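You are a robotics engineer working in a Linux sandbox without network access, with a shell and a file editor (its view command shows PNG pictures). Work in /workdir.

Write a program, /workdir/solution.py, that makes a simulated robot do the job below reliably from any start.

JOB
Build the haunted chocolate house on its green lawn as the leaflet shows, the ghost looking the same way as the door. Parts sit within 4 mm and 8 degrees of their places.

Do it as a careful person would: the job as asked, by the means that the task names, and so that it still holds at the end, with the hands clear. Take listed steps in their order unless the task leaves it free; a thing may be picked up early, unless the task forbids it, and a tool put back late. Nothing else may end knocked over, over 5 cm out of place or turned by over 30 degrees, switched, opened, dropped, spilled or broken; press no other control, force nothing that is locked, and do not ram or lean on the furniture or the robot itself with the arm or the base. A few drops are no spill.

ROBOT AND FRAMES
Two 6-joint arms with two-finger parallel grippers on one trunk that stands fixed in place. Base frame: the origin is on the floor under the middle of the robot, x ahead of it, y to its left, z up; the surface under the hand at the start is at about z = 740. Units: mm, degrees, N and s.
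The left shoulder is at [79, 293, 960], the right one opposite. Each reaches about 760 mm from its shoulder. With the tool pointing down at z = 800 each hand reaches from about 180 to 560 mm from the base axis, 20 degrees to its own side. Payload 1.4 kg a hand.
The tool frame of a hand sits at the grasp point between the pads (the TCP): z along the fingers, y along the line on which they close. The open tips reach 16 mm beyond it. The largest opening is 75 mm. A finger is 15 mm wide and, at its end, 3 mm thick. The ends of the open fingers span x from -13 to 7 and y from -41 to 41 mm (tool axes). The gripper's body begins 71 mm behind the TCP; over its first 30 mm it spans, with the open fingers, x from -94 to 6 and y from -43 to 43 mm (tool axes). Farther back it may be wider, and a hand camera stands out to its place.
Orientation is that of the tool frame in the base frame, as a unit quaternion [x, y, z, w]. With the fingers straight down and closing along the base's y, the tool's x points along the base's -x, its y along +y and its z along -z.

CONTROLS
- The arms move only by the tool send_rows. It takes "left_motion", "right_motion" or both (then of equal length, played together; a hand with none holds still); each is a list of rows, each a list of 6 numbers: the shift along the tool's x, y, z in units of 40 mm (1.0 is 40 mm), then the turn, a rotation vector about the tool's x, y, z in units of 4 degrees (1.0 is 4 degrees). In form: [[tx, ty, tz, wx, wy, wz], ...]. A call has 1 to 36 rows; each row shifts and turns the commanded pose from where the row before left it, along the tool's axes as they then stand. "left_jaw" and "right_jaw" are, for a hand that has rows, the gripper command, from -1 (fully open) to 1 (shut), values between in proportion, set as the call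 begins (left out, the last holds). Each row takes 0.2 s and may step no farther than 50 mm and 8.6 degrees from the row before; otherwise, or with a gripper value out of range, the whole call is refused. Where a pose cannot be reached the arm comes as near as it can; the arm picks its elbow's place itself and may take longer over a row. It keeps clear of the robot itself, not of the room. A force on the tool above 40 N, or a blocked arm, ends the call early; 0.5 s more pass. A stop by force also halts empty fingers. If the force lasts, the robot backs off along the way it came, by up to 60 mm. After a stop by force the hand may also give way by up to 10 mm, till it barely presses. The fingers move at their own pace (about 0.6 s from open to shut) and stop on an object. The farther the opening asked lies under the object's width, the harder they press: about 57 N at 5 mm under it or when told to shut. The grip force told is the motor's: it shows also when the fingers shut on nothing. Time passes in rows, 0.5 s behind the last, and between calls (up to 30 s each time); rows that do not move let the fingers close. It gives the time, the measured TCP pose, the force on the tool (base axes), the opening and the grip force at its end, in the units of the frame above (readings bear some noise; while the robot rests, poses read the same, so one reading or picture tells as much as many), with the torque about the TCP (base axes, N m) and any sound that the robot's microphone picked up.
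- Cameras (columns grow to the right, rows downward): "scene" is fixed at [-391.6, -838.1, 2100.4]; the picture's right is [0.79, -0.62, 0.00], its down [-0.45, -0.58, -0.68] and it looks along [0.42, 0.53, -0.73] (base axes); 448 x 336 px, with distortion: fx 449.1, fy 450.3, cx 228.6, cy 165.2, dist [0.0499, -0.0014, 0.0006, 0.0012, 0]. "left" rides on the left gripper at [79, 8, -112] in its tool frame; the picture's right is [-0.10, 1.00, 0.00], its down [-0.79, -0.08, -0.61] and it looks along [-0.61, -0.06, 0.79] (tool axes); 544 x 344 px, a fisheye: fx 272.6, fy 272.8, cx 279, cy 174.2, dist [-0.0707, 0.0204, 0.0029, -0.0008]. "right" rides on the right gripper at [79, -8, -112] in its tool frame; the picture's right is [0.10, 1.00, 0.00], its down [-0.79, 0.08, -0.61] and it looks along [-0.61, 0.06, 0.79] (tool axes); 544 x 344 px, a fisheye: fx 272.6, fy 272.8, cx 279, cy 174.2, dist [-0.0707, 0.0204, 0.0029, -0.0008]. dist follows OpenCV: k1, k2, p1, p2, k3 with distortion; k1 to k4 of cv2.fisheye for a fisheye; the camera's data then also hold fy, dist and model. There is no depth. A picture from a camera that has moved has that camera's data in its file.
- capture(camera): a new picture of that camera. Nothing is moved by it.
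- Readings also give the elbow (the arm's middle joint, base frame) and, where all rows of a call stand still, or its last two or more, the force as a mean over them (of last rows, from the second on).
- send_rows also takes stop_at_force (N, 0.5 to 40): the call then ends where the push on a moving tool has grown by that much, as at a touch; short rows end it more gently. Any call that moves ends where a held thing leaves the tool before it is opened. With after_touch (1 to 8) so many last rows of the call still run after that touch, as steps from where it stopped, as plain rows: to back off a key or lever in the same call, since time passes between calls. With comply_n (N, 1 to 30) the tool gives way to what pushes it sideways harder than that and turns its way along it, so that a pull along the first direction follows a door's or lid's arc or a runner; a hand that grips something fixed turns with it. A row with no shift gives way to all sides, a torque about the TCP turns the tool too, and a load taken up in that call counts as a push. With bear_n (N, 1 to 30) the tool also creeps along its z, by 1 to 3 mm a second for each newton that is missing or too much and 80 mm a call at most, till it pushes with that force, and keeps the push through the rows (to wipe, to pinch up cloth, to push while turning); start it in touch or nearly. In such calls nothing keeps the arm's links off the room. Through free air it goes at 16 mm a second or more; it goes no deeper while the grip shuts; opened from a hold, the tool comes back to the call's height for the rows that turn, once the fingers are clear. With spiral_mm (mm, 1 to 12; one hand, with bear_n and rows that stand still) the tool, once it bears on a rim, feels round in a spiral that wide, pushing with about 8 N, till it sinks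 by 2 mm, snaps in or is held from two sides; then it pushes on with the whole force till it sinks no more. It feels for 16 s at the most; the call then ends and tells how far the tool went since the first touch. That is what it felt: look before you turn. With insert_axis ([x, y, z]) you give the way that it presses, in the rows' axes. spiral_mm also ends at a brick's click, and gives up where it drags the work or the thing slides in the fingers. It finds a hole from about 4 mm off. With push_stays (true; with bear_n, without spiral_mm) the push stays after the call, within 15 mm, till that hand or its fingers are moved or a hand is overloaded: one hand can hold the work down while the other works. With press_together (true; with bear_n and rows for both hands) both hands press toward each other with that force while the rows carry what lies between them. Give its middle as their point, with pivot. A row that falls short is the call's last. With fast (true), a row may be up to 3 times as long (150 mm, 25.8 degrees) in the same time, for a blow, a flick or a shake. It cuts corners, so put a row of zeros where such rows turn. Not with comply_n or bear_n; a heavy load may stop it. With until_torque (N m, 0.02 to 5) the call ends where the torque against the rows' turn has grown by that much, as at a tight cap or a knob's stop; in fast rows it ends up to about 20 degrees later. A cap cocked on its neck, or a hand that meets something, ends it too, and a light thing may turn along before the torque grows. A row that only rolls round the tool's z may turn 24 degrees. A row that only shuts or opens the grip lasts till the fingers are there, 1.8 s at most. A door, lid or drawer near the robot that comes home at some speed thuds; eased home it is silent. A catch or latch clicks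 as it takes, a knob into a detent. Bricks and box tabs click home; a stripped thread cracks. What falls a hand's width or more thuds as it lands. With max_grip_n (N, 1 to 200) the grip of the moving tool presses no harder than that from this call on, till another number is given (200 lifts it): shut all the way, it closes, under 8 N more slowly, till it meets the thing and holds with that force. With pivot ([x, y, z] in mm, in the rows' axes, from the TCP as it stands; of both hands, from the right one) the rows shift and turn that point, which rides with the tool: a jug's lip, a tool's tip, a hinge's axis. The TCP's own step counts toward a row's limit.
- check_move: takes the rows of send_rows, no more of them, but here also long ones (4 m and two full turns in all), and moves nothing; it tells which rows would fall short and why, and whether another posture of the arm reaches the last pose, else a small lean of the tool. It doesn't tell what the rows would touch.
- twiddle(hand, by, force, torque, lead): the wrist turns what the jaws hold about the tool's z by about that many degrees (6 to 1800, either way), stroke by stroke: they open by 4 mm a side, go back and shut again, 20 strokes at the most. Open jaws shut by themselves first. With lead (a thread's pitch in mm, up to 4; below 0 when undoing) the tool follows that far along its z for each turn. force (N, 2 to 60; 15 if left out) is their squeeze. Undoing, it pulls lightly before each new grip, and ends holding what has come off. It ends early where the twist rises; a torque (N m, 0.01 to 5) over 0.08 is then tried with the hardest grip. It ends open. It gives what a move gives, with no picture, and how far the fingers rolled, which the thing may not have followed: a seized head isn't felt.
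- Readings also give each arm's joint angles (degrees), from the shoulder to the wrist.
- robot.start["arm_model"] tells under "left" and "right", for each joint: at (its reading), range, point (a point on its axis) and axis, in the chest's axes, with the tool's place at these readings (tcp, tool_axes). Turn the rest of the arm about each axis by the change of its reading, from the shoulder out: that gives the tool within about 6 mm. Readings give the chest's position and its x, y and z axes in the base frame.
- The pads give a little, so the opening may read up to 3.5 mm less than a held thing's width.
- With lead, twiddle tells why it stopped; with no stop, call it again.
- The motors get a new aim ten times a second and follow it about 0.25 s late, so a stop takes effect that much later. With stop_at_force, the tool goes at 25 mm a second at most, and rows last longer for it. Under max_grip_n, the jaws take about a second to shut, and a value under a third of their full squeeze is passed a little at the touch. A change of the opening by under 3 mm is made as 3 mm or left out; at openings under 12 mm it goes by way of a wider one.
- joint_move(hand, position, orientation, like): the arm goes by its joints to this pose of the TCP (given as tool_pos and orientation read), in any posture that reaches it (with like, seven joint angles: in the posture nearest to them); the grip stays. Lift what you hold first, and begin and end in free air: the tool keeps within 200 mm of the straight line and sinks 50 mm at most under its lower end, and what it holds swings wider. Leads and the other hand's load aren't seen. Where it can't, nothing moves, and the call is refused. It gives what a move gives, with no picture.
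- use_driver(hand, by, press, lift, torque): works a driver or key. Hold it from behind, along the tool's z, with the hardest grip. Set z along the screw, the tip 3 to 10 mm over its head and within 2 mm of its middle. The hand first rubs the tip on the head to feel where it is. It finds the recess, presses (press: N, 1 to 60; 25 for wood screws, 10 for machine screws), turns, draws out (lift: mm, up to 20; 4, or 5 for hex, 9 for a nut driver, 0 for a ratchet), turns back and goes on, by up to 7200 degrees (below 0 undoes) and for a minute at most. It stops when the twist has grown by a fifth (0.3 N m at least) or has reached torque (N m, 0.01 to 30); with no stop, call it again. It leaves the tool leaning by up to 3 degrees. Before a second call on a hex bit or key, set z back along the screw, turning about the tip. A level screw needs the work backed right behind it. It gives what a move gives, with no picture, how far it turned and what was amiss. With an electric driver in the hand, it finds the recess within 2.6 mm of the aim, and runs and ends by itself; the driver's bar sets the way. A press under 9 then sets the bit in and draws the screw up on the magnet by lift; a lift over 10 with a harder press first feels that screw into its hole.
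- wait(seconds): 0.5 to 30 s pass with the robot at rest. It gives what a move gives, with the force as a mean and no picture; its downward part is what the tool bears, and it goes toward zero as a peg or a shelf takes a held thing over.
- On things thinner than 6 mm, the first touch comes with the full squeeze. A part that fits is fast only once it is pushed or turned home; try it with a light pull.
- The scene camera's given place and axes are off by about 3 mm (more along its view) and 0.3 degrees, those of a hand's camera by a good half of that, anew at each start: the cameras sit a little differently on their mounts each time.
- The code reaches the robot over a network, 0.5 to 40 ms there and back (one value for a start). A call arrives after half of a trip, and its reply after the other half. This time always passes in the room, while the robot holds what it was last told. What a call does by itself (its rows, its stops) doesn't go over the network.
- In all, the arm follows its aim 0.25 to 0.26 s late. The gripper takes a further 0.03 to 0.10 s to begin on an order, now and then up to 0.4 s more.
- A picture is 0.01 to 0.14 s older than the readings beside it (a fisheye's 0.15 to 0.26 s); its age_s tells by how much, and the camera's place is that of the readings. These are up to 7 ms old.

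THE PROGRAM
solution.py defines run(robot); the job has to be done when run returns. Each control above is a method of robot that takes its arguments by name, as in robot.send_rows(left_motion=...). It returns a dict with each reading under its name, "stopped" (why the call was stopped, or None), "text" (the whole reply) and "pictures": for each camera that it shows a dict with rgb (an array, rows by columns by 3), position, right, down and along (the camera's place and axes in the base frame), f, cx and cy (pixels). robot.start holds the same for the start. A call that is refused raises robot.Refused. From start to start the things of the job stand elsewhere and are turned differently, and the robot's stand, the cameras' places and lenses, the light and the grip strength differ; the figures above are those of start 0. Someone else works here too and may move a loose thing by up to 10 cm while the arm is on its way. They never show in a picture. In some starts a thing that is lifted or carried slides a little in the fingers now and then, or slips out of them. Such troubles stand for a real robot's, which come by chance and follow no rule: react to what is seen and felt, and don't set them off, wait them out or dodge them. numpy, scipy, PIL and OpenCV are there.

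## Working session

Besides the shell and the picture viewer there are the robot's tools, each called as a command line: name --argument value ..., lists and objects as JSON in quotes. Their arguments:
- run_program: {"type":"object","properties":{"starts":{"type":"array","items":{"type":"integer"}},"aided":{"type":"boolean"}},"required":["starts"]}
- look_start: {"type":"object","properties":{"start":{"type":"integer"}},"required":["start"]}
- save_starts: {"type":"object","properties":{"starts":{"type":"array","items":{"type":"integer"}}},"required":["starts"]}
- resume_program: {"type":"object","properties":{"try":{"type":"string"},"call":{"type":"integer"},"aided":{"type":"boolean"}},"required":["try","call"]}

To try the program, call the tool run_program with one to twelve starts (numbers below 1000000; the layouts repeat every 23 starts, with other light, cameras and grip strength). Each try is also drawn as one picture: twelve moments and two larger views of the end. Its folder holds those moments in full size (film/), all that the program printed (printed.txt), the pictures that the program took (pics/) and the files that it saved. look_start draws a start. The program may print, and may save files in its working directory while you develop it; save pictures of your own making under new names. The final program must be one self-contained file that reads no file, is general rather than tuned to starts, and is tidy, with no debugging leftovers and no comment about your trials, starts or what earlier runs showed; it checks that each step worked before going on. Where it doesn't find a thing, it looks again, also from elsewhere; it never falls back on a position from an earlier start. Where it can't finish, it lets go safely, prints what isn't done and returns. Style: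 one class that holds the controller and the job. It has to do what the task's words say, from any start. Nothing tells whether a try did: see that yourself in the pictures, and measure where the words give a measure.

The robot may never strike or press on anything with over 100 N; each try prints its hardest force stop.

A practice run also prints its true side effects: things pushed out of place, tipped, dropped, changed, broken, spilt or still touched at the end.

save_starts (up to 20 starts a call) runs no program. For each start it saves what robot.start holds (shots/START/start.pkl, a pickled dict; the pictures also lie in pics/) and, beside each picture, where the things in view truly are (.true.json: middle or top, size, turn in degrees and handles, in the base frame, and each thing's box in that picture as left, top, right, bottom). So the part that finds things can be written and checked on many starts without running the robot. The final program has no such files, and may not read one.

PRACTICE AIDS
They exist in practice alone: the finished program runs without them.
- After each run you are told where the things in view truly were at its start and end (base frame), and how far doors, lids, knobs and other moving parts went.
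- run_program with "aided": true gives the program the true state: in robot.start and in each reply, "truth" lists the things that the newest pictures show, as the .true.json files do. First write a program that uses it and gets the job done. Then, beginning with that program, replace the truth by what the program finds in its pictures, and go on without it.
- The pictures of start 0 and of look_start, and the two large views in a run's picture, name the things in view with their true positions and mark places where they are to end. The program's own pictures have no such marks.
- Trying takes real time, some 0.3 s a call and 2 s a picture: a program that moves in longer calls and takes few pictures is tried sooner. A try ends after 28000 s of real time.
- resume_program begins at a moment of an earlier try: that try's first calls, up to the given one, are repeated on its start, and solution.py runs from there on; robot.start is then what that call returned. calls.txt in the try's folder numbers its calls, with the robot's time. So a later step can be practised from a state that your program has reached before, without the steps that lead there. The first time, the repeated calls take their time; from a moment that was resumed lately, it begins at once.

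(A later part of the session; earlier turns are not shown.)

```bash
cd /workdir; sed -n 278,362p src/p4.py; grep -n "def drag_path" -A62 src/p3.py; grep -n "def effort" -A40 src/p3.py; grep -n "def strain" -A25 src/p3.py
```

```text
            self.hand_over(thing, None)
            arm.held, thing.missed = None, True
            if thing.kind not in TRAYS:
                thing.dropped = apply(thing.pose, thing.shape.middle)[0, :2]
                racked = thing.origin and thing.origin[0] is self.block
                self.reset(thing, *(thing.origin if racked else (None, None)), spread(0.5, 0.5, 0.5, 2, 1, 0.5))
            raise RuntimeError(f'the {thing.kind} slipped out')

    def look_holding(self, arm):
        """Looks at the held thing and its surroundings, first from the side if the other arm watches."""
        thing = arm.held
        self.loosen(thing, self.slack(thing) / 400)
        watched = bool(self.watcher and self.look(self.watcher)) and thing.shown >= 20 and thing.support > 0.5
        self.look(arm, trusting=watched and not self.lawn.missed)
        self.check_hold(arm)

    def carry(self, arm, base, seats):
        """Brings the held thing over the best of its seats on a base (None: the table). Returns that seat."""
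        thing = arm.held
        self.leave(arm)
        grasp = self.present_grasp(arm)
        berths = [(self.berth(arm, thing, self.place(base) @ seat, grasp, True), seat) for seat in seats]
        berth, seat = min((pair for pair in berths if pair[0]), key=lambda pair: pair[0].cost, default=(None, None))
        if not berth:
            return None
        over = shift(*berth.loaded) @ shift(z=RISE) @ self.place(base) @ seat
        self.travel(arm, self.joints_for(arm, over @ grasp.pose))
        if base:
            self.watch(arm, self.place(base) @ seat, [berth.empty])
        self.look_holding(arm)
        return seat

    def site(self, base, seat):
        """The pose of a seat in the room, as long as its base shows where it should."""
        if base and self.root(base).missed:
            raise RuntimeError('the lawn is not where it was')
        return self.place(base) @ seat

    def insert(self, arm, base, seat):
        """Dips one end of the tab or peg into its hole, leads it to the hole's side, rights it and lets it down."""
        thing = arm.held
        (choices, steep), depth = foot_ends(thing.kind, np.linalg.inv(thing.pose)), FOOT[thing.kind][1]

        def ends(end, steps):
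            """Poses of the foot's low end for steps: along and across the hole, height over its rim, lean."""
            return np.array([self.site(base, seat) @ end @ shift(along, across, depth + height) @ turn(Y, tilt)
                             for along, across, height, tilt in steps])

        def postures(end, steps):
            return self.joints_for(arm, ends(end, steps) @ np.linalg.inv(thing.pose @ end))

        def press(steps, home=()):
            """Goes through steps of the low end, then of the whole part from its seat. Returns its pose from there."""
            poses = [self.site(base, seat) @ as_pose(step) @ np.linalg.inv(thing.pose) for step in home]
            rows = [*(postures(end, steps) if steps else ()), *(self.joints_for(arm, pose) for pose in poses)]
            self.play(arm, rows + rows[-1:], pressing=True)
            self.nudged(base)
            self.look_holding(arm)
            return between(self.site(base, seat), self.place(thing))

        down, aside, jams = np.array([0, 0, -1, 0, 0, 0]), 0.0, np.zeros(2)
        for _ in range(5):
            rooms = self.dip_room(arm, thing, self.site(base, seat), self.present_grasp(arm))
            if rooms.max() < -1:
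                break
            choice = np.argmax(rooms.clip(max=6) + rooms / 100 - jams)
            end, lean = choices[choice], steep
            if thing.rightings >= 2:  # righting it a little before the dip takes up the wrist's play
                self.slide(arm, ends(end, [(-7, 0, 9, steep)])[0] @ np.linalg.inv(thing.pose @ end), 0.4)
                lean = 0.65 * steep
            self.lead(arm, lambda: ends(end, [(-2.5, aside, 4, lean)])[0], (1.5, 0.8, 1.8), end)
            pose = press([(-2.5, aside + wag, height, lean) for wag, height in DIP_STEPS])
            _, across, height = between(end, pose @ end)[:3, 3] - [0, 0, depth]
            if height < -2:
                thing.rightings += 1
                pose = press([(along, aside, -4, lean) for along in (-1, 0.5, 2, 3)]
                             + [(3, aside, -4, tilt) for tilt in np.linspace(lean, 0, 5)[1:]]
                             + [(2, aside, -6, 0), (1, aside, -8, 0)], [0 * down, 3 * down])
                for push, lowest, highest in ((4, 0.8, depth), (7, 1.5, depth - 3), (10, 1.8, depth - 3)):
                    if lowest < pose[2, 3] < highest:
                        pose = press([], WIGGLE + push * down)
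                if pose[2, 3] < 2.5 and length(pose[:2, 3]) < 3.5:
                    return
                jams[choice] += 1
            else:
402:    def drag_path(self, tray, cost_at, staying=-DRAG_COST):
403-        """The poses along which to drag a tray to where the given cost and the way cost least; one pose if it stays."""
404-        poses = turn(Z, MOVES[..., 2]) @ shift(*-tray.pose[:3, 3]) @ tray.pose
405-        poses[..., :3, 3] = tray.pose[:3, 3] + MOVES * [1, 1, 0]
406-        here = tuple(np.argwhere(~MOVES.any(-1))[0])
407-        room = self.table_room(tray, poses.reshape(-1, 4, 4)).reshape(poses.shape[:3])
408-        free = room > min(9, room[here] - 1)
409-        carried = self.bulk(tray, tray.pose)
410-        extras = [0 if grasp.cost < 1.7 and hand_room(tray.pose @ grasp.pose, grasp.width + 5, carried) > 4 else np.inf
411-                  for grasp in tray.grasps]
412-        free[free] = self.strain(tray, poses[free], extras).min(1) < 8
413-        free[here] = True
414-        regions, _ = ndimage.label(free, np.ones((3, 3, 3)))
415-        ends = (regions == regions[here]) & (SPARSE_MOVES | (tray is self.block))
416-        costs, crowding = np.full(room.shape, np.inf), 1 / room.clip(3, 30) - 1 / 30
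417-        costs[ends] = cost_at(poses[ends]) + 20 * crowding[ends]
418-        costs += np.random.default_rng(tray.attempts).uniform(0, min(tray.attempts, DRAG_COST), costs.shape)
419-        costs[here] += staying
420-        ahead = costs
421-        for _ in range(40):
422-            onward = ndimage.grey_erosion(ahead, structure=-MOVE_COST, mode='constant', cval=np.inf) + 3 * crowding
423-            ahead = np.where(free, np.minimum(costs, onward), np.inf)
424-        path, ahead = [here], np.pad(ahead, 1, constant_values=np.inf)
425-        while costs[path[-1]] > ahead[tuple(np.add(path[-1], 1))]:
426-            onward = ahead[tuple(slice(k, k + 3) for k in path[-1])] + np.where(MOVE_COST > 0, MOVE_COST, np.inf)
427-            path.append(tuple(np.add(path[-1], np.unravel_index(onward.argmin(), onward.shape)) - 1))
428-        return poses[tuple(np.transpose(path))]
429-
430-    def other_arm(self, arm):
431-        """The other arm, with what it holds, as obstacles."""
432-        other = self.arms[OTHER[arm.hand]]
433-        held = [(other.held.shape, self.place(other.held))] if other.held else []
434-        return grown(self.body(other, other.joints) + held, ARMS_APART)
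435-
436-    def route(self, arm, start, goal, more=()):
437-        """Postures from one in free air to another, over an arch as high as the things between them need.
438-
439-        Returns the room that it has to spare with them.
440-        """
441-        obstacles, load = [*self.obstacles(), *self.other_arm(arm), *more], self.load(arm)
442-        best, lift = (-np.inf, None), np.eye(6)[1]
443-        for first, second, steepness in ARCHES:
444-            corners = [start, *[start - first * lift] * steepness, *[goal - second * lift] * steepness, goal]
445-            path = BPoly(np.array(corners)[:, None], [0, 1])(np.linspace(0, 1, 41))
446-            if joint_room(path[1:-1]).min() >= min(0, *joint_room(path[[0, -1]])):
447-                room = self.clearance(arm, path, arm.gap, obstacles, load)
448-                spots = self.tool_at(arm, path)[:, :3, 3]
449-                needed = np.minimum(*(min(room[end], FREE_AIR) - 3 + 0.12 * length(spots - spots[end])
450-                                      for end in (0, -1)))
451-                best = max(best, ((room - needed.clip(max=25)).min(), path), key=lambda entry: entry[0])
452-                if best[0] >= 0:
453-                    break
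454-        return best
455-
456-    # ------------------------------------------------------------ moving
457-
458-    def play(self, arm, postures, gap=None, pressing=False, **options):
459-        """Sends one row for each posture, and takes the readings. Returns how far the tool trails, in its own axes."""
460-        if joint_room(np.array(postures)).min() < min(-7, joint_room(self.posture(arm)) - 1):
461-            raise RuntimeError('a pose is out of reach')
462-        poses = [arm.command, *arm_frames(arm.hand, np.array(postures))[-1]]
463-        rows = [(as_step(between(*pair)) / ROW).tolist() for pair in zip(poses, poses[1:])]
464-        self.resting = arm.parked = False
385:    def effort(self, lawns, blocks):
386-        """How hard the steps left would be for each pose of the lawn, and of the block while the gables are taken."""
387-        memory, total = self.remember(), np.zeros((len(lawns), len(blocks)))
388-        for thing in self.parts_left():
389-            seat = self.seats(thing)[0]
390-            goal, racked = self.place(thing.base) @ seat, thing.parent is self.block
391-            placing = self.strain(thing, lawns @ between(self.lawn.pose, goal), self.grasp_costs(thing, goal),
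392-                                  self.obstacles(thing, self.lawn) if thing.kind == 'tombstone' else ())
393-            if self.known(thing):
394-                starts = blocks @ thing.pose if racked and 'gable' in thing.kind else [self.place(thing)]
395-                taking = self.strain(thing, starts)
396-                placing = placing[:, None] + taking.clip(max=HOPELESS if racked else HANDING_ON)
397-                total += placing.min(-1).clip(max=HOPELESS)
398-            thing.parent, thing.pose = thing.base, seat
399-        self.restore(memory)
400-        return total
401-
402-    def drag_path(self, tray, cost_at, staying=-DRAG_COST):
403-        """The poses along which to drag a tray to where the given cost and the way cost least; one pose if it stays."""
404-        poses = turn(Z, MOVES[..., 2]) @ shift(*-tray.pose[:3, 3]) @ tray.pose
405-        poses[..., :3, 3] = tray.pose[:3, 3] + MOVES * [1, 1, 0]
406-        here = tuple(np.argwhere(~MOVES.any(-1))[0])
407-        room = self.table_room(tray, poses.reshape(-1, 4, 4)).reshape(poses.shape[:3])
408-        free = room > min(9, room[here] - 1)
409-        carried = self.bulk(tray, tray.pose)
410-        extras = [0 if grasp.cost < 1.7 and hand_room(tray.pose @ grasp.pose, grasp.width + 5, carried) > 4 else np.inf
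411-                  for grasp in tray.grasps]
412-        free[free] = self.strain(tray, poses[free], extras).min(1) < 8
413-        free[here] = True
414-        regions, _ = ndimage.label(free, np.ones((3, 3, 3)))
415-        ends = (regions == regions[here]) & (SPARSE_MOVES | (tray is self.block))
416-        costs, crowding = np.full(room.shape, np.inf), 1 / room.clip(3, 30) - 1 / 30
417-        costs[ends] = cost_at(poses[ends]) + 20 * crowding[ends]
418-        costs += np.random.default_rng(tray.attempts).uniform(0, min(tray.attempts, DRAG_COST), costs.shape)
419-        costs[here] += staying
420-        ahead = costs
421-        for _ in range(40):
422-            onward = ndimage.grey_erosion(ahead, structure=-MOVE_COST, mode='constant', cval=np.inf) + 3 * crowding
423-            ahead = np.where(free, np.minimum(costs, onward), np.inf)
424-        path, ahead = [here], np.pad(ahead, 1, constant_values=np.inf)
425-        while costs[path[-1]] > ahead[tuple(np.add(path[-1], 1))]:
365:    def strain(self, thing, poses, costs=0.0, obstacles=()):
366-        """A rough cost of holding a thing at these poses, by pose, arm and grasp; like grasps count as one."""
367-        grasps = self.grasp_poses(thing)
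368-        useful = np.isfinite(costs + np.zeros(len(grasps)))
369-        strain = np.full((len(poses), 2, len(grasps)), HOPELESS)
370-        tools = np.array(poses)[:, None] @ grasps[useful]
371-        free = (distances(obstacles, apply(tools, HAND_BACK[:, :3])) - HAND_BACK[:, 3]).min(-1) > 12 if obstacles else 1
372-        for k, arm in enumerate(self.arms.values()):
373-            strain[:, k, useful] = 14 / (free * joint_room(self.joints_for(arm, tools)) - 5).clip(14 / HOPELESS)
374-        headings = 1 if thing.kind in ('door gable', 'ghost') else len(GRASPS[thing.kind][0][1])
375-        return (strain + costs).reshape(len(poses), -1, headings, len(LEANS)).min(2).reshape(len(poses), -1)
376-
377-    def grasp_costs(self, thing, pose):
378-        """What each grasp costs, with the room that it leaves to the hand among the parts on the lawn."""
379-        built = self.bulk(self.lawn, self.lawn.pose) + [(self.lawn.shape, self.lawn.pose)]
380-        rooms = [hand_room(pose @ grasp.pose, grasp.width + 8, built) if grasp.cost < 5 else 0
381-                 for grasp in thing.grasps]
382-        return np.array([grasp.cost + 8 / (min(room, 12) - 2) if room > 3 else np.inf
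383-                         for grasp, room in zip(thing.grasps, rooms)])
384-
385-    def effort(self, lawns, blocks):
386-        """How hard the steps left would be for each pose of the lawn, and of the block while the gables are taken."""
387-        memory, total = self.remember(), np.zeros((len(lawns), len(blocks)))
388-        for thing in self.parts_left():
389-            seat = self.seats(thing)[0]
390-            goal, racked = self.place(thing.base) @ seat, thing.parent is self.block
```

```bash
cd /workdir; export OMP_NUM_THREADS=1 OPENBLAS_NUM_THREADS=1; python mp.py 042_start123 3 600 -1 -2 -3 -4 -5 -6 -7 -8 -9
```

```text
(no output)
```

View /tmp/m.png

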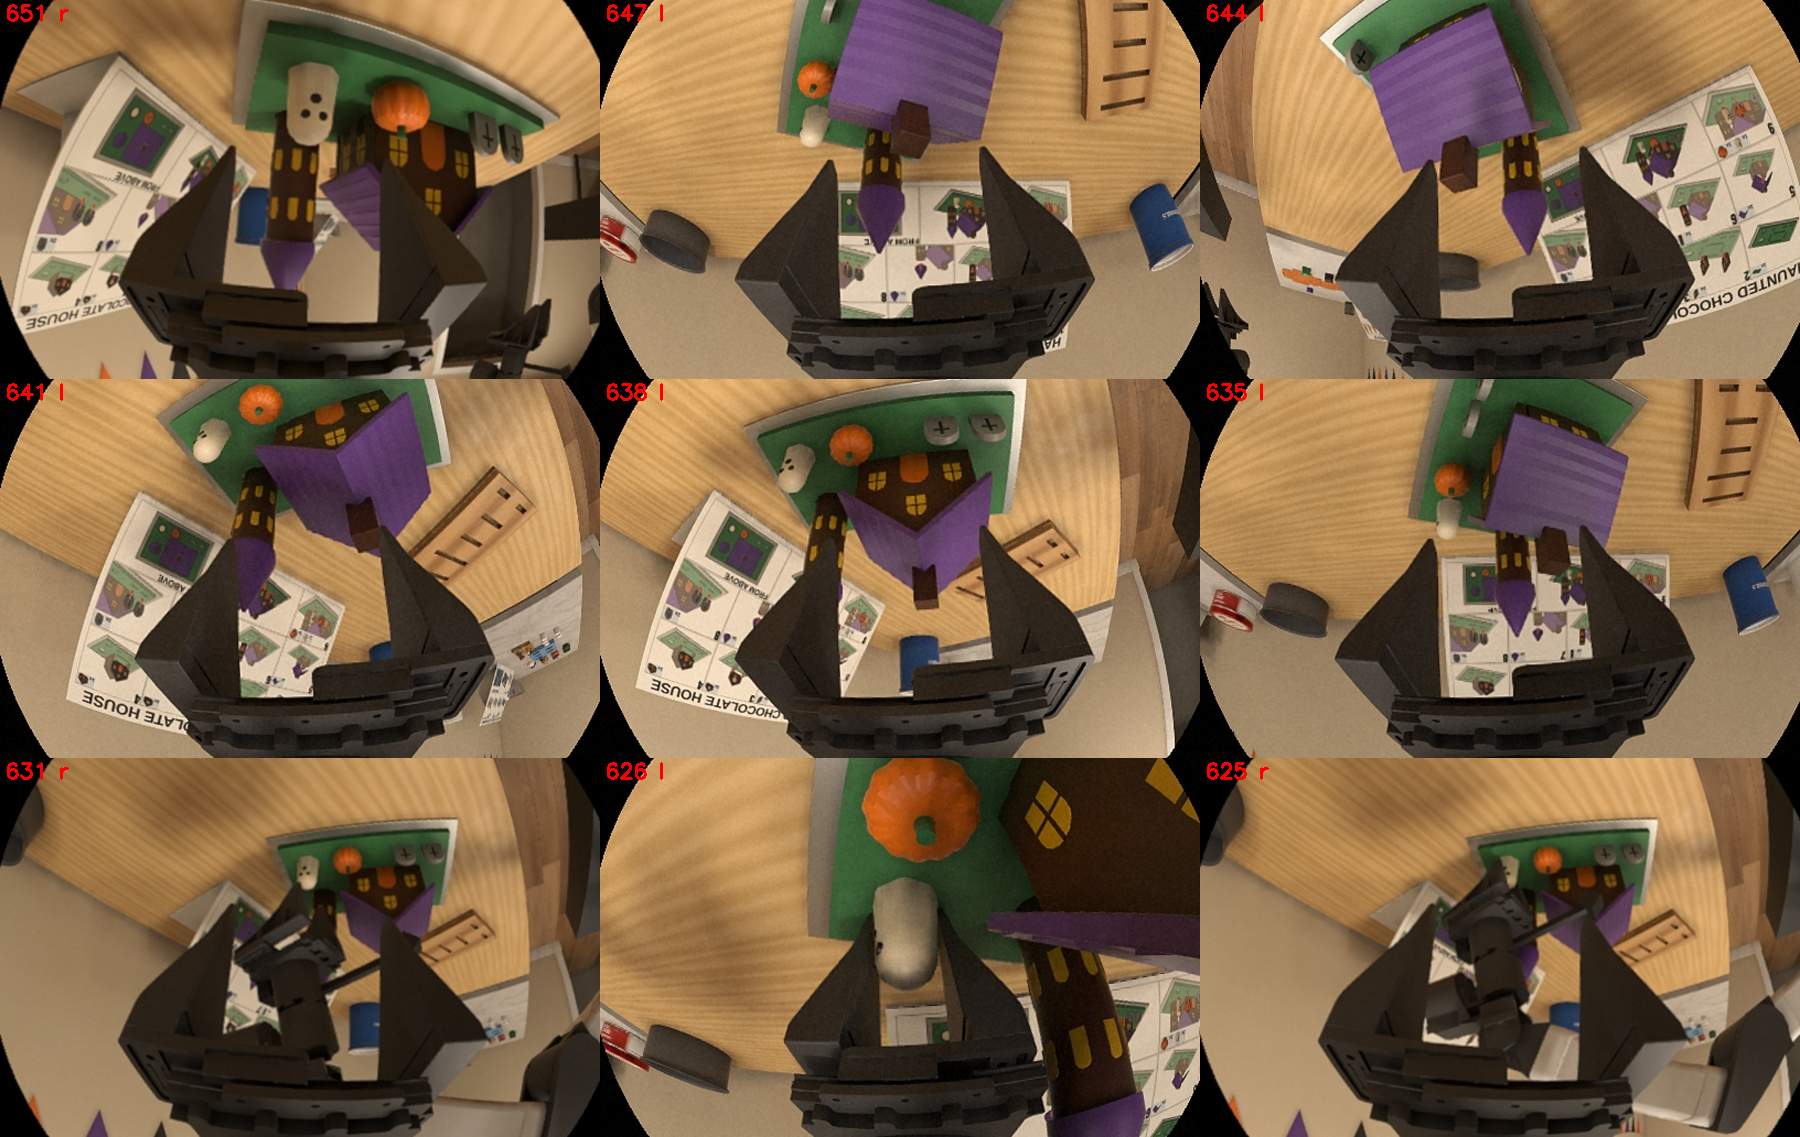

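```bash
cd /workdir; cat lk.py; sed -n 1,232p src/dev.py | grep -n "def resume" -A45; ls runs/037_start85/ck* | head -80; cat runs/042_start131/printed.txt
```

```text
# offline replay of one look: python3 lk.py RUN N [x0 y0 x1 y1 scale]
import pickle,sys,json,glob
src=''.join(open(f'src/{f}.py').read() for f in ('p1','p2','p3','p4','dev'))
open('/tmp/sol_lk.py','w').write(src); exec(compile(src,'/tmp/sol_lk.py','exec'))
from PIL import Image
def pics(run): return sorted(glob.glob(f'runs/{run}/pics/*.png'),key=lambda f:int(os.path.basename(f).split('_')[0]))
def picture(run,n):
    log=pickle.load(open(f'runs/{run}/calls.pkl','rb'))
    caps=[c for c in log if c[1]=='capture']
    k=[c[0] for c in caps].index(n); cam=caps[k][2]['camera']
    files=pics(run)
    files=files[len(files)-len(caps):]
    d=json.load(open(files[k][:-4]+'.json')); d['rgb']=np.array(Image.open(files[k]).convert('RGB'))
    last=[c for c in log if c[0]<n and c[1]!='capture']
    return cam,d,(last[-1][3] if last else None),caps[k][3]
class R:
    Refused=ValueError
    def __init__(s,run,n):
        s.cam,s.pic,s.last,s.cap=picture(run,n)
        s.start=pickle.load(open('shots/19/start.pkl','rb'))
    def capture(s,camera): return dict(s.cap,pictures={camera:s.pic})
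def load(run,n):
    r=R(run,n);b=Dev(Proxy(r));b.resume(f'runs/{run}/ck{n:03d}_look.pkl');b.robot.n=n-1;b.reply=r.last or b.reply;b.checkpoint=lambda t:None
    return b,b.arms[r.cam]
if __name__=='__main__':
    run,n=sys.argv[1],int(sys.argv[2]);b,arm=load(run,n)
    os.chdir('/tmp');view=b.look(arm)
    a=[int(v) for v in sys.argv[3:]] or [0,0,544,344,2]
    k=a[4];im=draw(view,k)[a[1]*k:a[3]*k,a[0]*k:a[2]*k]
    if len(sys.argv)>3:
        view.fits=[];im=np.hstack([im,draw(view,k)[a[1]*k:a[3]*k,a[0]*k:a[2]*k]])
    cv2.imwrite('/tmp/lk.png',im)
52:    def resume(s, path):
53-        vars(s).update(pickle.load(open(path, 'rb')))
54-        for t in s.things:
55-            t.shape = MODELS[t.kind]
56-            for k, v in dict(dropped=None, origin=None, misses=0, halts=0, rightings=0, doubt=1.0).items(): vars(t).setdefault(k, v)
57-            if len(t.face) != len(FACINGS): t.face = t.face.repeat(2)
58-        s.roof, s.tower, s.ghost = (next(p for p in s.parts if p.kind == k) for k in ('roof', 'tower', 'ghost'))
59-        s.robot.n = int(os.path.basename(path)[2:].split('_')[0])
60-
61-    def survey(s):
62-        if s.lawn.pose is None:
63-            super().survey()
64-            s.say('EDGE %.0f' % s.edge)
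65-            s.checkpoint('survey')
66-
67-    def play(s, arm, postures, gap=None, pressing=False, **options):
68-        try:
69-            lag = super().play(arm, postures, gap, pressing, **options)
70-        except RuntimeError:
71-            s.say('STOP', arm.hand, s.reply[arm.hand + '_contact_force'], s.reply[arm.hand + '_joint angles'], str(s.reply.get('stopped'))[:200])
72-            raise
73-        h = arm.hand
74-        s.say('  play', h[0], len(postures), 'gap %.1f' % arm.gap, 'lag', s.read_tool(h)[:3, :3] @ lag[:3], lag[3:], 'F', s.reply[h + '_contact_force'],
75-              [l for l in s.reply['text'].split('\n') if 'sound' in l.lower() or 'short' in l.lower() or 'heard' in l.lower()] or '')
76-        return lag
77-
78-    def make_view(s, arm, picture):
79-        if s.robot.n: s.checkpoint('look')
80-        return super().make_view(arm, picture)
81-
82-    def look(s, arm, trusting=False):
83-        t = time.time()
84-        view = super().look(arm, trusting)
85-        cv2.imwrite('ov%03d.jpg' % s.robot.n, draw(view))
86-        s.say('  look', arm.hand[0], ' '.join('%s%s:%.0f/%d' % ('!' * bool(th.missed), th.kind[:4], 100 * th.support, th.shown) for th in s.things if th.shown and th.kind not in ('leaflet', 'fingertips')), '%.1fs' % (time.time() - t))
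87-        for hand in s.arms.values():
88-            th = hand.held
89-            if th:
90-                ok = getattr(s, 'aim', None) and s.known(s.aim[0])
91-                s.say('    in hand', as_step(th.pose @ hand.grasp.pose), *(['to seat', as_step(between(s.place(s.aim[0]) @ s.aim[1], s.place(th)))] if ok else []))
92-        return view
93-
94-    def seek(s, thing, views):
95-        t, s.trusts = time.time(), []
96-        found = super().seek(thing, views)
97-        s.say('seek', thing.kind, ' '.join('%.2f' % v for v in s.trusts), found and as_step(thing.pose), '%.1fs' % (time.time() - t))
runs/037_start85/ck004_look.pkl
runs/037_start85/ck007_look.pkl
runs/037_start85/ck010_look.pkl
runs/037_start85/ck013_look.pkl
runs/037_start85/ck017_look.pkl
runs/037_start85/ck020_look.pkl
runs/037_start85/ck023_look.pkl
runs/037_start85/ck026_advance.pkl
runs/037_start85/ck026_drag.pkl
runs/037_start85/ck026_look.pkl
runs/037_start85/ck026_survey.pkl
runs/037_start85/ck030_look.pkl
runs/037_start85/ck033_look.pkl
runs/037_start85/ck036_look.pkl
runs/037_start85/ck043_advance.pkl
runs/037_start85/ck043_look.pkl
runs/037_start85/ck047_look.pkl
runs/037_start85/ck050_look.pkl
runs/037_start85/ck053_look.pkl
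runs/037_start85/ck058_look.pkl
runs/037_start85/ck058_setdown.pkl
runs/037_start85/ck061_look.pkl
runs/037_start85/ck064_look.pkl
runs/037_start85/ck070_advance.pkl
runs/037_start85/ck070_look.pkl
runs/037_start85/ck073_look.pkl
runs/037_start85/ck076_look.pkl
runs/037_start85/ck079_look.pkl
runs/037_start85/ck082_watch.pkl
runs/037_start85/ck085_look.pkl
runs/037_start85/ck086_insert.pkl
runs/037_start85/ck086_look.pkl
runs/037_start85/ck089_look.pkl
runs/037_start85/ck090_look.pkl
runs/037_start85/ck093_look.pkl
runs/037_start85/ck094_look.pkl
runs/037_start85/ck097_look.pkl
runs/037_start85/ck098_look.pkl
runs/037_start85/ck101_look.pkl
runs/037_start85/ck102_look.pkl
runs/037_start85/ck107_advance.pkl
runs/037_start85/ck107_look.pkl
runs/037_start85/ck111_look.pkl
runs/037_start85/ck114_look.pkl
runs/037_start85/ck117_look.pkl
runs/037_start85/ck120_watch.pkl
runs/037_start85/ck123_look.pkl
runs/037_start85/ck124_insert.pkl
runs/037_start85/ck124_look.pkl
runs/037_start85/ck127_look.pkl
runs/037_start85/ck128_look.pkl
runs/037_start85/ck131_look.pkl
runs/037_start85/ck132_look.pkl
runs/037_start85/ck135_look.pkl
runs/037_start85/ck136_look.pkl
runs/037_start85/ck140_look.pkl
runs/037_start85/ck141_look.pkl
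runs/037_start85/ck144_look.pkl
runs/037_start85/ck145_look.pkl
runs/037_start85/ck148_look.pkl
runs/037_start85/ck149_look.pkl
runs/037_start85/ck152_look.pkl
runs/037_start85/ck153_look.pkl
runs/037_start85/ck156_look.pkl
runs/037_start85/ck157_look.pkl
runs/037_start85/ck162_advance.pkl
runs/037_start85/ck162_drag.pkl
runs/037_start85/ck162_look.pkl
runs/037_start85/ck166_look.pkl
runs/037_start85/ck169_look.pkl
runs/037_start85/ck172_look.pkl
runs/037_start85/ck175_look.pkl
runs/037_start85/ck178_look.pkl
runs/037_start85/ck185_advance.pkl
runs/037_start85/ck185_look.pkl
runs/037_start85/ck188_look.pkl
runs/037_start85/ck191_look.pkl
runs/037_start85/ck194_look.pkl
runs/037_start85/ck199_look.pkl
runs/037_start85/ck199_setdown.pkl
```

```bash
cd /workdir; grep -n "def plan" -A48 src/p3.py; grep -n "def berth" -A42 src/p3.py; grep -n "def remember" -A22 src/p2.py; grep -n "def __init__" -A48 src/p2.py
```

```text
214:    def plan(self, thing, path, goals, margin=3.0):
215-        """The best hand and grasp to take a thing along a path and on to one of the goals; None if there is none."""
216-        grasps, poses, options = thing.grasps, self.grasp_poses(thing), []
217-        for arm in self.arms.values():
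218-            tools = np.array([*path, *goals])[:, None] @ poses
219-            rooms = np.minimum(*(joint_room(self.joints_for(arm, shift(z=z) @ tools)) for z in (0, 2 * RISE)))
220-            first, last = rooms[:len(path)].min(0), rooms[len(path):]
221-            for goal, k in zip(*np.nonzero(np.minimum(first, last) > margin)):
222-                cost = grasps[k].cost + grasps[k].failures + 0.3 * arm.parked + 12 * thing.halts / first[k]
223-                options.append((cost + 8 / first[k] + 8 / last[goal, k], cost, arm.hand, k, goal))
224-        berths, plans, tried = {}, [], set()
225-        for _, cost, hand, k, goal in sorted(options):
226-            arm, ends = self.arms[hand], []
227-            if len(plans) >= 14 or len(berths) > 400 or plans and len(berths) > 160:
228-                break
229-            if (hand, k) in tried:
230-                continue
231-            for end, placing in ((goals[goal], True), (path[0], False)):
232-                key = hand, placing, np.round(end @ poses[k], 1).tobytes()
233-                if key not in berths:
234-                    berths[key] = self.berth(arm, thing, end, grasps[k], placing)
235-                if not berths[key]:
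236-                    break
237-                ends.append(berths[key])
238-            else:
239-                tried.add((hand, k))
240-                postures = self.joints_for(arm, path @ poses[k])
241-                if self.clearance(arm, postures, grasps[k].width, self.obstacles(thing))[1:].min(initial=FAR) > 6:
242-                    cost += ends[0].cost + ends[1].cost
243-                    plans.append(Record(arm=arm, thing=thing, grasp=grasps[k], gap=ends[1].gap, way=ends[1].empty,
244-                                        cost=cost))
245-        return min(plans, key=lambda plan: plan.cost, default=None)
246-
247-    def pinches(self, thing):
248-        """The pinches that suit a part as it lies, each drawn back till the fingertips clear what is under it."""
249-        pose, pinches = self.place(thing), []
250-        trays = [(tray.shape, tray.pose) for tray in (self.lawn, self.block) if tray.pose is not None]
251-        level = np.degrees(np.arctan2(-pose[2, 0], pose[2, 1]))
252-        rolls = turn(Z, level + np.arange(0, 180, 30) if thing.kind in ROUND else [0])
253-        for (point, line, width), roll in itertools.product(PINCHES[thing.kind], rolls):
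254-            frame = roll @ shift(*point)
255-            frame[:3, :3] = frame[:3, :3] @ Rotation.align_vectors([line], [(0, 1, 0)])[0].as_matrix()
256-            tools = pose @ frame @ (turn(Y, np.arange(0, 360, 10))[:, None] @ turn(Z, [0, 180])).reshape(-1, 4, 4)
257-            tools, edges = tools[tools[:, 2, 2] < -0.5], width > 10 and thing.kind not in ROUND
258-            backs = (3.3 - hand_room(tools, width + 6, trays)).clip(0) / -tools[:, 2, 2] if len(tools) else ()
259-            for tool, back in zip(tools, backs):
260-                tool = tool @ shift(z=-back)
261-                if back < (21 if edges else 10) and hand_room(tool, width + 3, self.bulk(thing, pose), floor=False) > 0:
262-                    cost = (8 if edges else 4) * (1 + tool[2, 2]) + length((point - thing.shape.middle)) / 40
188:    def berth(self, arm, thing, pose, grasp, placing):
189-        """How a hand comes to a thing at this pose and leaves, empty and loaded; None if it can't."""
190-        tool = pose @ grasp.pose
191-        joint_margin = joint_room(self.joints_for(arm, tool))
192-        if not joint_margin > 2:
193-            return None
194-        gap, room = self.opening(arm, thing, pose, grasp)
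195-        if room < 1.5:
196-            return None
197-        inserting = placing and thing.kind in FOOT and pose[2, 3] > TABLE + 3
198-        dipping = self.dip_room(arm, thing, pose, grasp).max() if inserting else FAR
199-        if dipping < 2.5:
200-            return None
201-        others, dragged = self.obstacles(thing), thing.kind in TRAYS
202-        empty = self.way_out(arm, tool, gap, others + self.bulk(thing, pose), upright=dragged)
203-        loaded = empty if dragged else empty and self.way_out(arm, shift(z=RISE) @ tool, grasp.width, others,
204-                                                              apply(np.linalg.inv(grasp.pose), SKINS[thing.kind]))
205-        if not loaded:
206-            return None
207-        sight = np.linspace((tool @ arm.mount)[:3, 3], tool[:3, 3] - [0, 0, 0 if dragged else 15], 40)[:-4]
208-        hidden = distances(others, sight).min() < 0
209-        eaves = hand_room(tool, gap, [entry for entry in others if entry[0] is MODELS['roof']], floor=False)
210-        crowding = 20 / np.clip(min(eaves, dipping), 2, 14)
211-        return Record(gap=gap, empty=empty[1], loaded=loaded[1],
212-                      cost=3 / room + 8 / joint_margin + empty[0] + loaded[0] + 2 * hidden + crowding)
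213-
214-    def plan(self, thing, path, goals, margin=3.0):
215-        """The best hand and grasp to take a thing along a path and on to one of the goals; None if there is none."""
216-        grasps, poses, options = thing.grasps, self.grasp_poses(thing), []
217-        for arm in self.arms.values():
218-            tools = np.array([*path, *goals])[:, None] @ poses
219-            rooms = np.minimum(*(joint_room(self.joints_for(arm, shift(z=z) @ tools)) for z in (0, 2 * RISE)))
220-            first, last = rooms[:len(path)].min(0), rooms[len(path):]
221-            for goal, k in zip(*np.nonzero(np.minimum(first, last) > margin)):
222-                cost = grasps[k].cost + grasps[k].failures + 0.3 * arm.parked + 12 * thing.halts / first[k]
223-                options.append((cost + 8 / first[k] + 8 / last[goal, k], cost, arm.hand, k, goal))
224-        berths, plans, tried = {}, [], set()
225-        for _, cost, hand, k, goal in sorted(options):
226-            arm, ends = self.arms[hand], []
227-            if len(plans) >= 14 or len(berths) > 400 or plans and len(berths) > 160:
228-                break
229-            if (hand, k) in tried:
230-                continue
266:    def remember(self):
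267-        return ([(frame.parent, frame.pose) for frame in self.frames], [arm.offsets for arm in self.arms.values()],
268-                self.covariance.copy())
269-
270-    def restore(self, memory):
271-        for frame, (parent, pose) in zip(self.frames, memory[0]):
272-            frame.parent, frame.pose = parent, pose
273-        for arm, offsets in zip(self.arms.values(), memory[1]):
274-            arm.offsets = offsets
275-        self.covariance = memory[2].copy()
276-
277-    def loosen(self, frame, covariance):
278-        self.covariance[frame.span, frame.span] += covariance
279-
280-    def renew(self, frame, kept, covariance):
281-        """Keeps a part of a frame's error, given as a matrix, and adds a new one."""
282-        self.covariance[frame.span] = kept @ self.covariance[frame.span]
283-        self.covariance[:, frame.span] = self.covariance[:, frame.span] @ kept.T
284-        self.loosen(frame, covariance)
285-
286-    def reset(self, frame, parent, pose, covariance):
287-        frame.parent, frame.pose = parent, pose
288-        self.renew(frame, np.zeros((6, 6)), covariance)
154:    def __init__(self, robot):
155-        self.robot = robot
156-        self.reply = robot.start
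157-        self.frames = []
158-        self.covariance = np.zeros((0, 0))
159-        self.arms = {hand: self.add_arm(hand) for hand in SIDE}
160-        self.watcher, self.resting, self.edge = None, True, 340.0
161-        self.things = []
162-        self.lawn, self.block, self.leaflet, self.tips = map(self.add_thing, (*TRAYS, 'leaflet', 'fingertips'))
163-        for kind, x, y in RACK:
164-            self.add_thing(kind, self.block, shift(x, y, 8), spread(0.4, 0.4, 0.1, 0.4, 0.1, 0.3))
165-        for kind in LOOSE:
166-            self.add_thing(kind)
167-        self.parts, self.block_home = [], None
168-        for kind, spot in STEPS:
169-            part = next(thing for thing in self.things if thing.kind == kind and thing.spot is None)
170-            part.base, part.spot = self.parts[-1] if kind == 'spire' else self.lawn, spot
171-            self.parts.append(part)
172-        self.roof, self.tower, self.ghost = (next(part for part in self.parts if part.kind == kind)
173-                                             for kind in ('roof', 'tower', 'ghost'))
174-
175-    # ------------------------------------------------------------ what is known: a tree of uncertain frames
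176-
177-    def add_frame(self, parent, pose, covariance, **more):
178-        size = len(self.covariance)
179-        frame = Record(parent=parent, pose=pose, span=slice(size, size + 6), arm=None)
180-        vars(frame).update(more)
181-        self.covariance = np.pad(self.covariance, (0, 6))
182-        self.covariance[frame.span, frame.span] = covariance
183-        self.frames.append(frame)
184-        return frame
185-
186-    def add_arm(self, hand):
187-        """An arm with its errors. At the start they leave the tool's place as it is read."""
188-        tool = self.read_tool(hand)
189-        arm = Record(hand=hand, command=tool, joints=arm_joints(hand, tool), offsets=np.zeros(6), held=None, grasp=None,
190-                     gap=self.reply[hand + '_finger_gap'], table=np.array([5.0, 0.26, -0.45], np.float32), parked=False)
191-        arm.mount = between(tool, self.camera_pose(self.reply['pictures'][hand]))
192-        arm.mount[:3, 3] = CAMERA_PLACE * [1, SIDE[hand], 1]
193-        arm.base = self.add_frame(None, np.eye(4), spread(3.5, 3.5, 3, 0.3, 0.7, 0.3))
194-        arm.chain = self.add_frame(arm.base, np.eye(4), spread(0.6, 1, 0.6, 3.2, 1.8, 1.8), arm=arm)
195-        arm.flange = self.add_frame(arm.chain, shift(1, 0, -3), spread(2.5, 2.5, 3.5, 0.4, 0.4, 0.4))
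196-        arm.tool = self.add_frame(arm.flange, np.eye(4), spread(*DRIFT))
197-        arm.camera = self.add_frame(arm.tool, arm.mount, spread(1.4, 1.4, 1.8, 0.17, 0.17, 0.17))
198-        pose, rates = self.relative(None, arm.chain)
199-        change, first = np.eye(len(self.covariance)), arm.base.span.start
200-        change[first:first + 3, first + 3:] = -pose[:3, :3] @ rates[:3, first + 3:]
201-        self.covariance = change @ self.covariance @ change.T
202-        return arm
```

```bash
cd /workdir; export OMP_NUM_THREADS=1 OPENBLAS_NUM_THREADS=1; grep -v "^ *play\|look\|in hand" runs/037_start85/printed.txt | cut -c1-200 | head -90; ls runs/037_start85/ck*advance* runs/037_start85/ck*drag*; ls -d runs/*_start{16,39,62,85,108,131} 2>/dev/null
```

```text
real 1779 s, cpu 108 s, sim 933 s, left 0
runs/037_start85/ck026_advance.pkl
runs/037_start85/ck026_drag.pkl
runs/037_start85/ck043_advance.pkl
runs/037_start85/ck070_advance.pkl
runs/037_start85/ck107_advance.pkl
runs/037_start85/ck162_advance.pkl
runs/037_start85/ck162_drag.pkl
runs/037_start85/ck185_advance.pkl
runs/037_start85/ck211_advance.pkl
runs/037_start85/ck266_advance.pkl
runs/037_start85/ck312_advance.pkl
runs/037_start85/ck312_drag.pkl
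runs/037_start85/ck328_advance.pkl
runs/037_start85/ck366_advance.pkl
runs/037_start85/ck404_advance.pkl
runs/037_start85/ck416_advance.pkl
runs/037_start85/ck475_advance.pkl
runs/037_start85/ck512_advance.pkl
runs/037_start85/ck570_advance.pkl
runs/037_start85/ck608_advance.pkl
runs/021_start16
runs/027_start39
runs/028_start62
runs/029_start62
runs/037_start85
runs/040_start108
runs/042_start131
```

View /workdir/runs/042_start131/film.png

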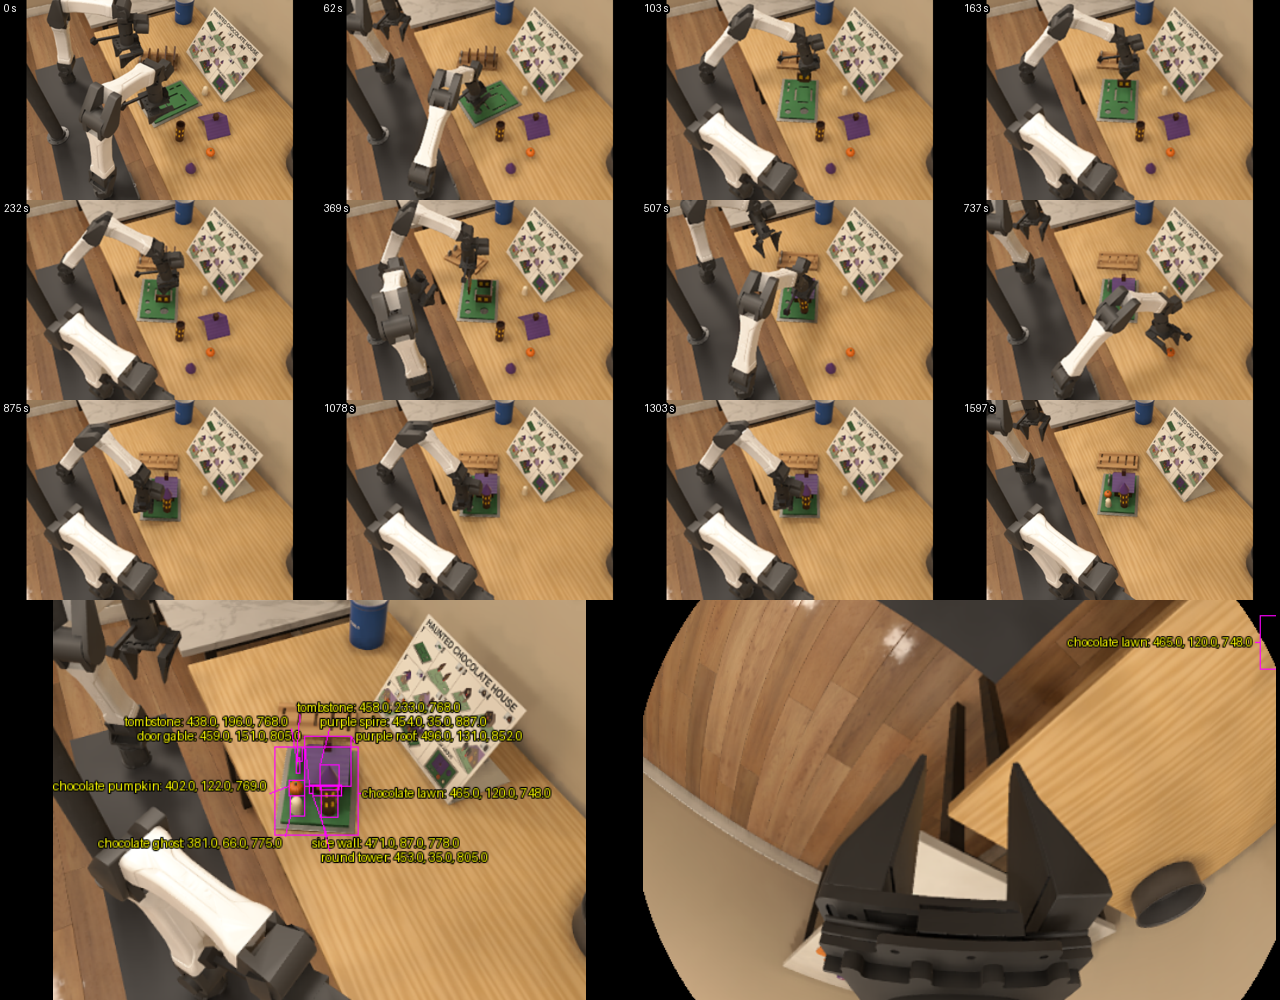

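```bash
cd /workdir; export OMP_NUM_THREADS=1 OPENBLAS_NUM_THREADS=1; cat > a.py <<'EOF'
import pickle,sys,glob,time
src=''.join(open(f'src/{f}.py').read() for f in ('p1','p2','p3','p4','dev'))
open('/tmp/sol_lk.py','w').write(src); exec(compile(src,'/tmp/sol_lk.py','exec'))
class R:
    Refused=ValueError
    start=pickle.load(open('shots/19/start.pkl','rb'))
def load(ck):
    b=Dev(Proxy(R()));b.resume(ck);b.checkpoint=lambda t:None;return b
def margins(b,lifts=(0,6,12,20,30)):
    out={}
    for lift in lifts:
        memory=b.remember()
        for part in b.parts:
            if part.parent is None and part.pose is not None:
                p=Builder.plan(b,part,[part.pose],[part.pose],6)
                out.setdefault(part.kind,[]).append(round(p.cost,1) if p else None)
            part.parent,part.pose=part.base,shift(z=lift*(part.base is b.lawn))@b.seats(part)[0]
        b.restore(memory)
    return out
if __name__=='__main__':
    for run in sys.argv[1:]:
        cks=sorted(glob.glob(f'runs/{run}/ck*_advance.pkl'),key=lambda f:int(os.path.basename(f)[2:].split('_')[0]))
        last=None
        for ck in cks:
            b=load(ck)
            if len(b.family(b.lawn))>1 or b.holder(): break
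            last=ck
            if b.lawn.pose is None: continue
        b=load(last)
        t=time.time();print(run,os.path.basename(last),as_step(b.lawn.pose)[[0,1,5]].round(),margins(b),'%.0fs'%(time.time()-t),flush=True)
EOF
nproc; python a.py 037_start85 029_start62 027_start39 2>&1 | tail -20; ls runs/037_start85/ | grep -v "^ck\|^ov"
```

```text
1
037_start85 ck070_advance.pkl [ 448.   92. -119.] {'roof': [np.float64(8.6), np.float64(8.6), np.float64(8.6), np.float64(8.6), np.float64(8.6)], 'tower': [np.float64(6.5), np.float64(6.5), np.float64(6.5), np.float64(6.5), np.float64(6.5)], 'spire': [np.float64(7.0), np.float64(7.0), np.float64(7.0), np.float64(7.0), np.float64(7.0)], 'pumpkin': [np.float64(6.5), np.float64(6.5), np.float64(6.5), np.float64(6.5), np.float64(6.5)], 'ghost': [np.float64(6.0), np.float64(6.0), np.float64(6.0), np.float64(6.0), np.float64(6.0)]} 20s
Traceback (most recent call last):
  File "/workdir/a.py", line 29, in <module>
    b=load(last)
  File "/workdir/a.py", line 8, in load
    b=Dev(Proxy(R()));b.resume(ck);b.checkpoint=lambda t:None;return b
                      ~~~~~~~~^^^^
  File "/tmp/sol_lk.py", line 2524, in resume
    vars(s).update(pickle.load(open(path, 'rb')))
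                               ~~~~^^^^^^^^^^^^
TypeError: expected str, bytes or os.PathLike object, not NoneType
calls.pkl
calls.txt
film
film.png
log.txt
pics
printed.txt
solution.py
```

```bash
cd /workdir; export OMP_NUM_THREADS=1 OPENBLAS_NUM_THREADS=1; cat > b.py <<'EOF'
from a import *
b=load('runs/037_start85/ck043_advance.pkl')
print(as_step(b.lawn.pose).round(),as_step(b.ghost.pose).round(), as_step(b.leaflet.pose).round())
base=b.lawn.pose.copy()
for x,y,yaw in ((448,92,-119),(465,120,-119),(465,120,-110),(448,120,-119),(465,92,-119),(430,130,-119)):
    b.lawn.pose=shift(x,y,base[2,3])@turn(Z,yaw)
    out=[]
    for lift in (0,6,12,20,30):
        memory=b.remember()
        for part in b.parts[:-1]:
            part.parent,part.pose=part.base,shift(z=lift*(part.base is b.lawn))@b.seats(part)[0]
        p=Builder.plan(b,b.ghost,[b.ghost.pose],[b.ghost.pose],6)
        out.append(p and (p.arm.hand[0],round(float(p.cost),1)))
        b.restore(memory)
    p=Builder.plan(b,b.ghost,[b.ghost.pose],[b.ghost.pose],6)
    print(x,y,yaw,out,'bare',p and (p.arm.hand[0],round(float(p.cost),1)),flush=True)
EOF
python b.py; grep -v "^ *play\|look\|in hand" runs/037_start85/log.txt | cut -c1-160 | sed -n 1,40p
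```

```text
[ 448.   92.  740.   -0.    0. -119.] [684.  32. 740.  -0.  -0.  -0.] [842. 151. 740.   0.   0. -90.]
448 92 -119 [None, None, None, None, None] bare ('l', 13.0)
465 120 -119 [None, None, None, None, None] bare ('l', 13.1)
465 120 -110 [None, None, None, None, None] bare ('l', 13.1)
448 120 -119 [('l', 13.7), ('l', 13.7), ('l', 14.1), None, None] bare ('l', 11.6)
465 92 -119 [None, None, None, None, None] bare ('l', 13.1)
430 130 -119 [('l', 10.2), ('l', 11.3), ('l', 12.2), None, None] bare ('l', 9.8)
[0 0.0] camera left [-1.9 -0.9  1.6] 0.85
[0 0.0] camera right [-0.2  1.6  0.6] 0.73
[1 2.9]   play l 10 gap 75.0 lag [0.4 0.3 0.3] [-0.2 -0.2  0.2] F [0.7, 0.4, 0.1] 
[2 5.4]   play r 10 gap 75.0 lag [-1.8  1.2  0.8] [-0.1  0.3 -0.3] F [-1.4, -0.8, -0.8] 
[5 8.7]   play r 8 gap 75.0 lag [ 0.6 -0.8 -1.6] [ 0.3 -0.2  0.5] F [0.7, -0.6, 0.0] 
[8 12.3]   play r 10 gap 75.0 lag [1.7 1.2 0.3] [-0.2 -0.1 -0.1] F [-0.8, -0.7, 0.0] 
[11 15.5]   play r 8 gap 75.0 lag [-1.7  1.2  1. ] [-0.1  0.1  0.1] F [-0.9, -0.6, -0.3] 
[14 20.8]   play r 18 gap 75.0 lag [-0.   0.4 -0.7] [-0.  -0.3  0.2] F [0.0, -0.5, 0.3] 
[15 24.3]   play l 15 gap 75.0 lag [-2.6  0.5 -0.4] [ 0.2  0.1 -0.1] F [-0.8, 1.0, -0.1] 
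[18 27.5]   play l 8 gap 75.0 lag [-0.7  0.8 -0.4] [-0.  -0.1 -0.3] F [0.2, 0.0, -0.3] 
[21 31.7]   play l 13 gap 75.0 lag [ 0.5 -0.2 -0.1] [-0.1 -0.4  0.2] F [-0.9, -0.1, -0.7] 
[24 35.5]   play l 11 gap 75.0 lag [-0.1  0.3  0.8] [ 0.1  0.  -0.2] F [-1.7, -0.6, 0.1] 
[26 36.5] seek lawn 0.84 0.85 0.43 [ 488.2   54.8  740.    -0.    -0.  -174.3] 4.6s
[26 36.5] seek block 0.90 0.89 0.52 [ 557.2  351.9  740.     0.     0.  -119.7] 4.4s
[26 36.5] seek roof 0.93 0.92 0.32 [ 621.8 -162.   740.    -0.     0.    81.2] 1.9s
[26 36.5] seek tower 0.15 0.79 [ 441.5 -154.9  740.    -0.     0.    -0. ] 1.2s
[26 36.5] seek spire 0.91 [ 415.5 -311.9  740.    -0.     0.     0. ] 1.1s
[26 36.5] seek ghost 0.77 [683.5  29.  740.   -0.    0.   -0. ] 1.3s
[26 36.5] seek pumpkin 0.82 [ 526.9 -285.3  740.     0.    -0.    -0. ] 1.1s
[26 36.5] seek leaflet 0.84 0.84 0.73 [841.6 150.9 740.1   0.    0.  -90.1] 2.1s
[26 36.5] EDGE 285
[26 36.5] DRAG lawn [ 485.6   56.4 -174.6] -> [ 445.6   96.4 -114.6] 7
[26 36.5] TAKE lawn right lean -16 [ 88.8 -11.2  25.9] w 49 gap 66.0    cost 6.8
[27 48.3]   play l 13 gap 75.0 lag [ 1.9 -0.4  0.7] [0.3 0.2 0.3] F [1.2, 0.0, 0.8] 
[28 53.3]   play r 22 gap 66.0 lag [-0.1  0.6  0. ] [ 0.1  0.2 -0.4] F [-1.0, -0.3, -0.3] 
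[31 56.1]   play r 5 gap 66.0 lag [ 0.5 -0.3 -0. ] [0.1 0.  0. ] F [-0.3, 0.9, 1.3] 
[34 58.7]   play r 4 gap 66.0 lag [-0.4 -0.8  0.7] [-0.   0.1  0. ] F [-0.6, -0.9, 0.1] 
[37 61.3]   play r 1 gap 46.7 lag [-1.2 -0.4  0.9] [-0.3 -0.1 -0.4] F [0.7, -0.7, 5.0] 
[38 67.4]   play r 28 gap 46.2 lag [-0.3  0.6 -0.7] [ 0.2 -0.8  2.8] F [3.1, -0.1, -0.7] 
[39 68.5]   play r 3 gap 46.2 lag [ 0.2 -0.2 -0.1] [ 0.2 -0.2  0.2] F [2.5, 0.7, 3.1] 
[40 69.4]   play r 1 gap 66.2 lag [ 0.1 -0.7 -0.8] [ 0.2 -0.2  0.2] F [-0.3, 0.2, 0.2] 
[41 71.5]   play r 8 gap 66.2 lag [-0.2 -0.3 -2.4] [ 0.  -0.2  0.3] F [0.1, 0.0, -0.1] 
[43 72.5] DRAGGED True [ 448.5   92.4  740.    -0.     0.  -118.7] False
[43 72.5] TAKE ghost left lean -56 [ 0.  0. 43.] w 29.5 gap 53.5    cost 11.9
[44 83.2]   play r 22 gap 66.2 lag [-0.6 -0.7 -0.2] [-0.4 -0.5 -0.1] F [-0.3, 0.1, 0.1] 
[45 88.9]   play l 26 gap 52.9 lag [2.6 0.9 1.4] [-0.2 -0.   0. ] F [-2.6, 1.2, 1.4] 
[48 91.2]   play l 3 gap 52.9 lag [ 0.9  1.3 -0.3] [0.  0.1 0.1] F [0.9, -0.5, -0.2] 
[51 94.1]   play l 6 gap 52.9 lag [-0.   0.7  0.6] [0. 0. 0.] F [-1.2, 0.6, 1.1] 
[54 97.0]   play l 1 gap 27.8 lag [-1.1  0.6 -1.7] [ 0.1  0.5 -0.1] F [1.0, -1.0, -0.5] 
[55 98.5]   play l 5 gap 27.8 lag [-0.8  0.4 -4.8] [ 0.1  0.3 -0. ] F [1.0, 0.5, -1.2] 
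```

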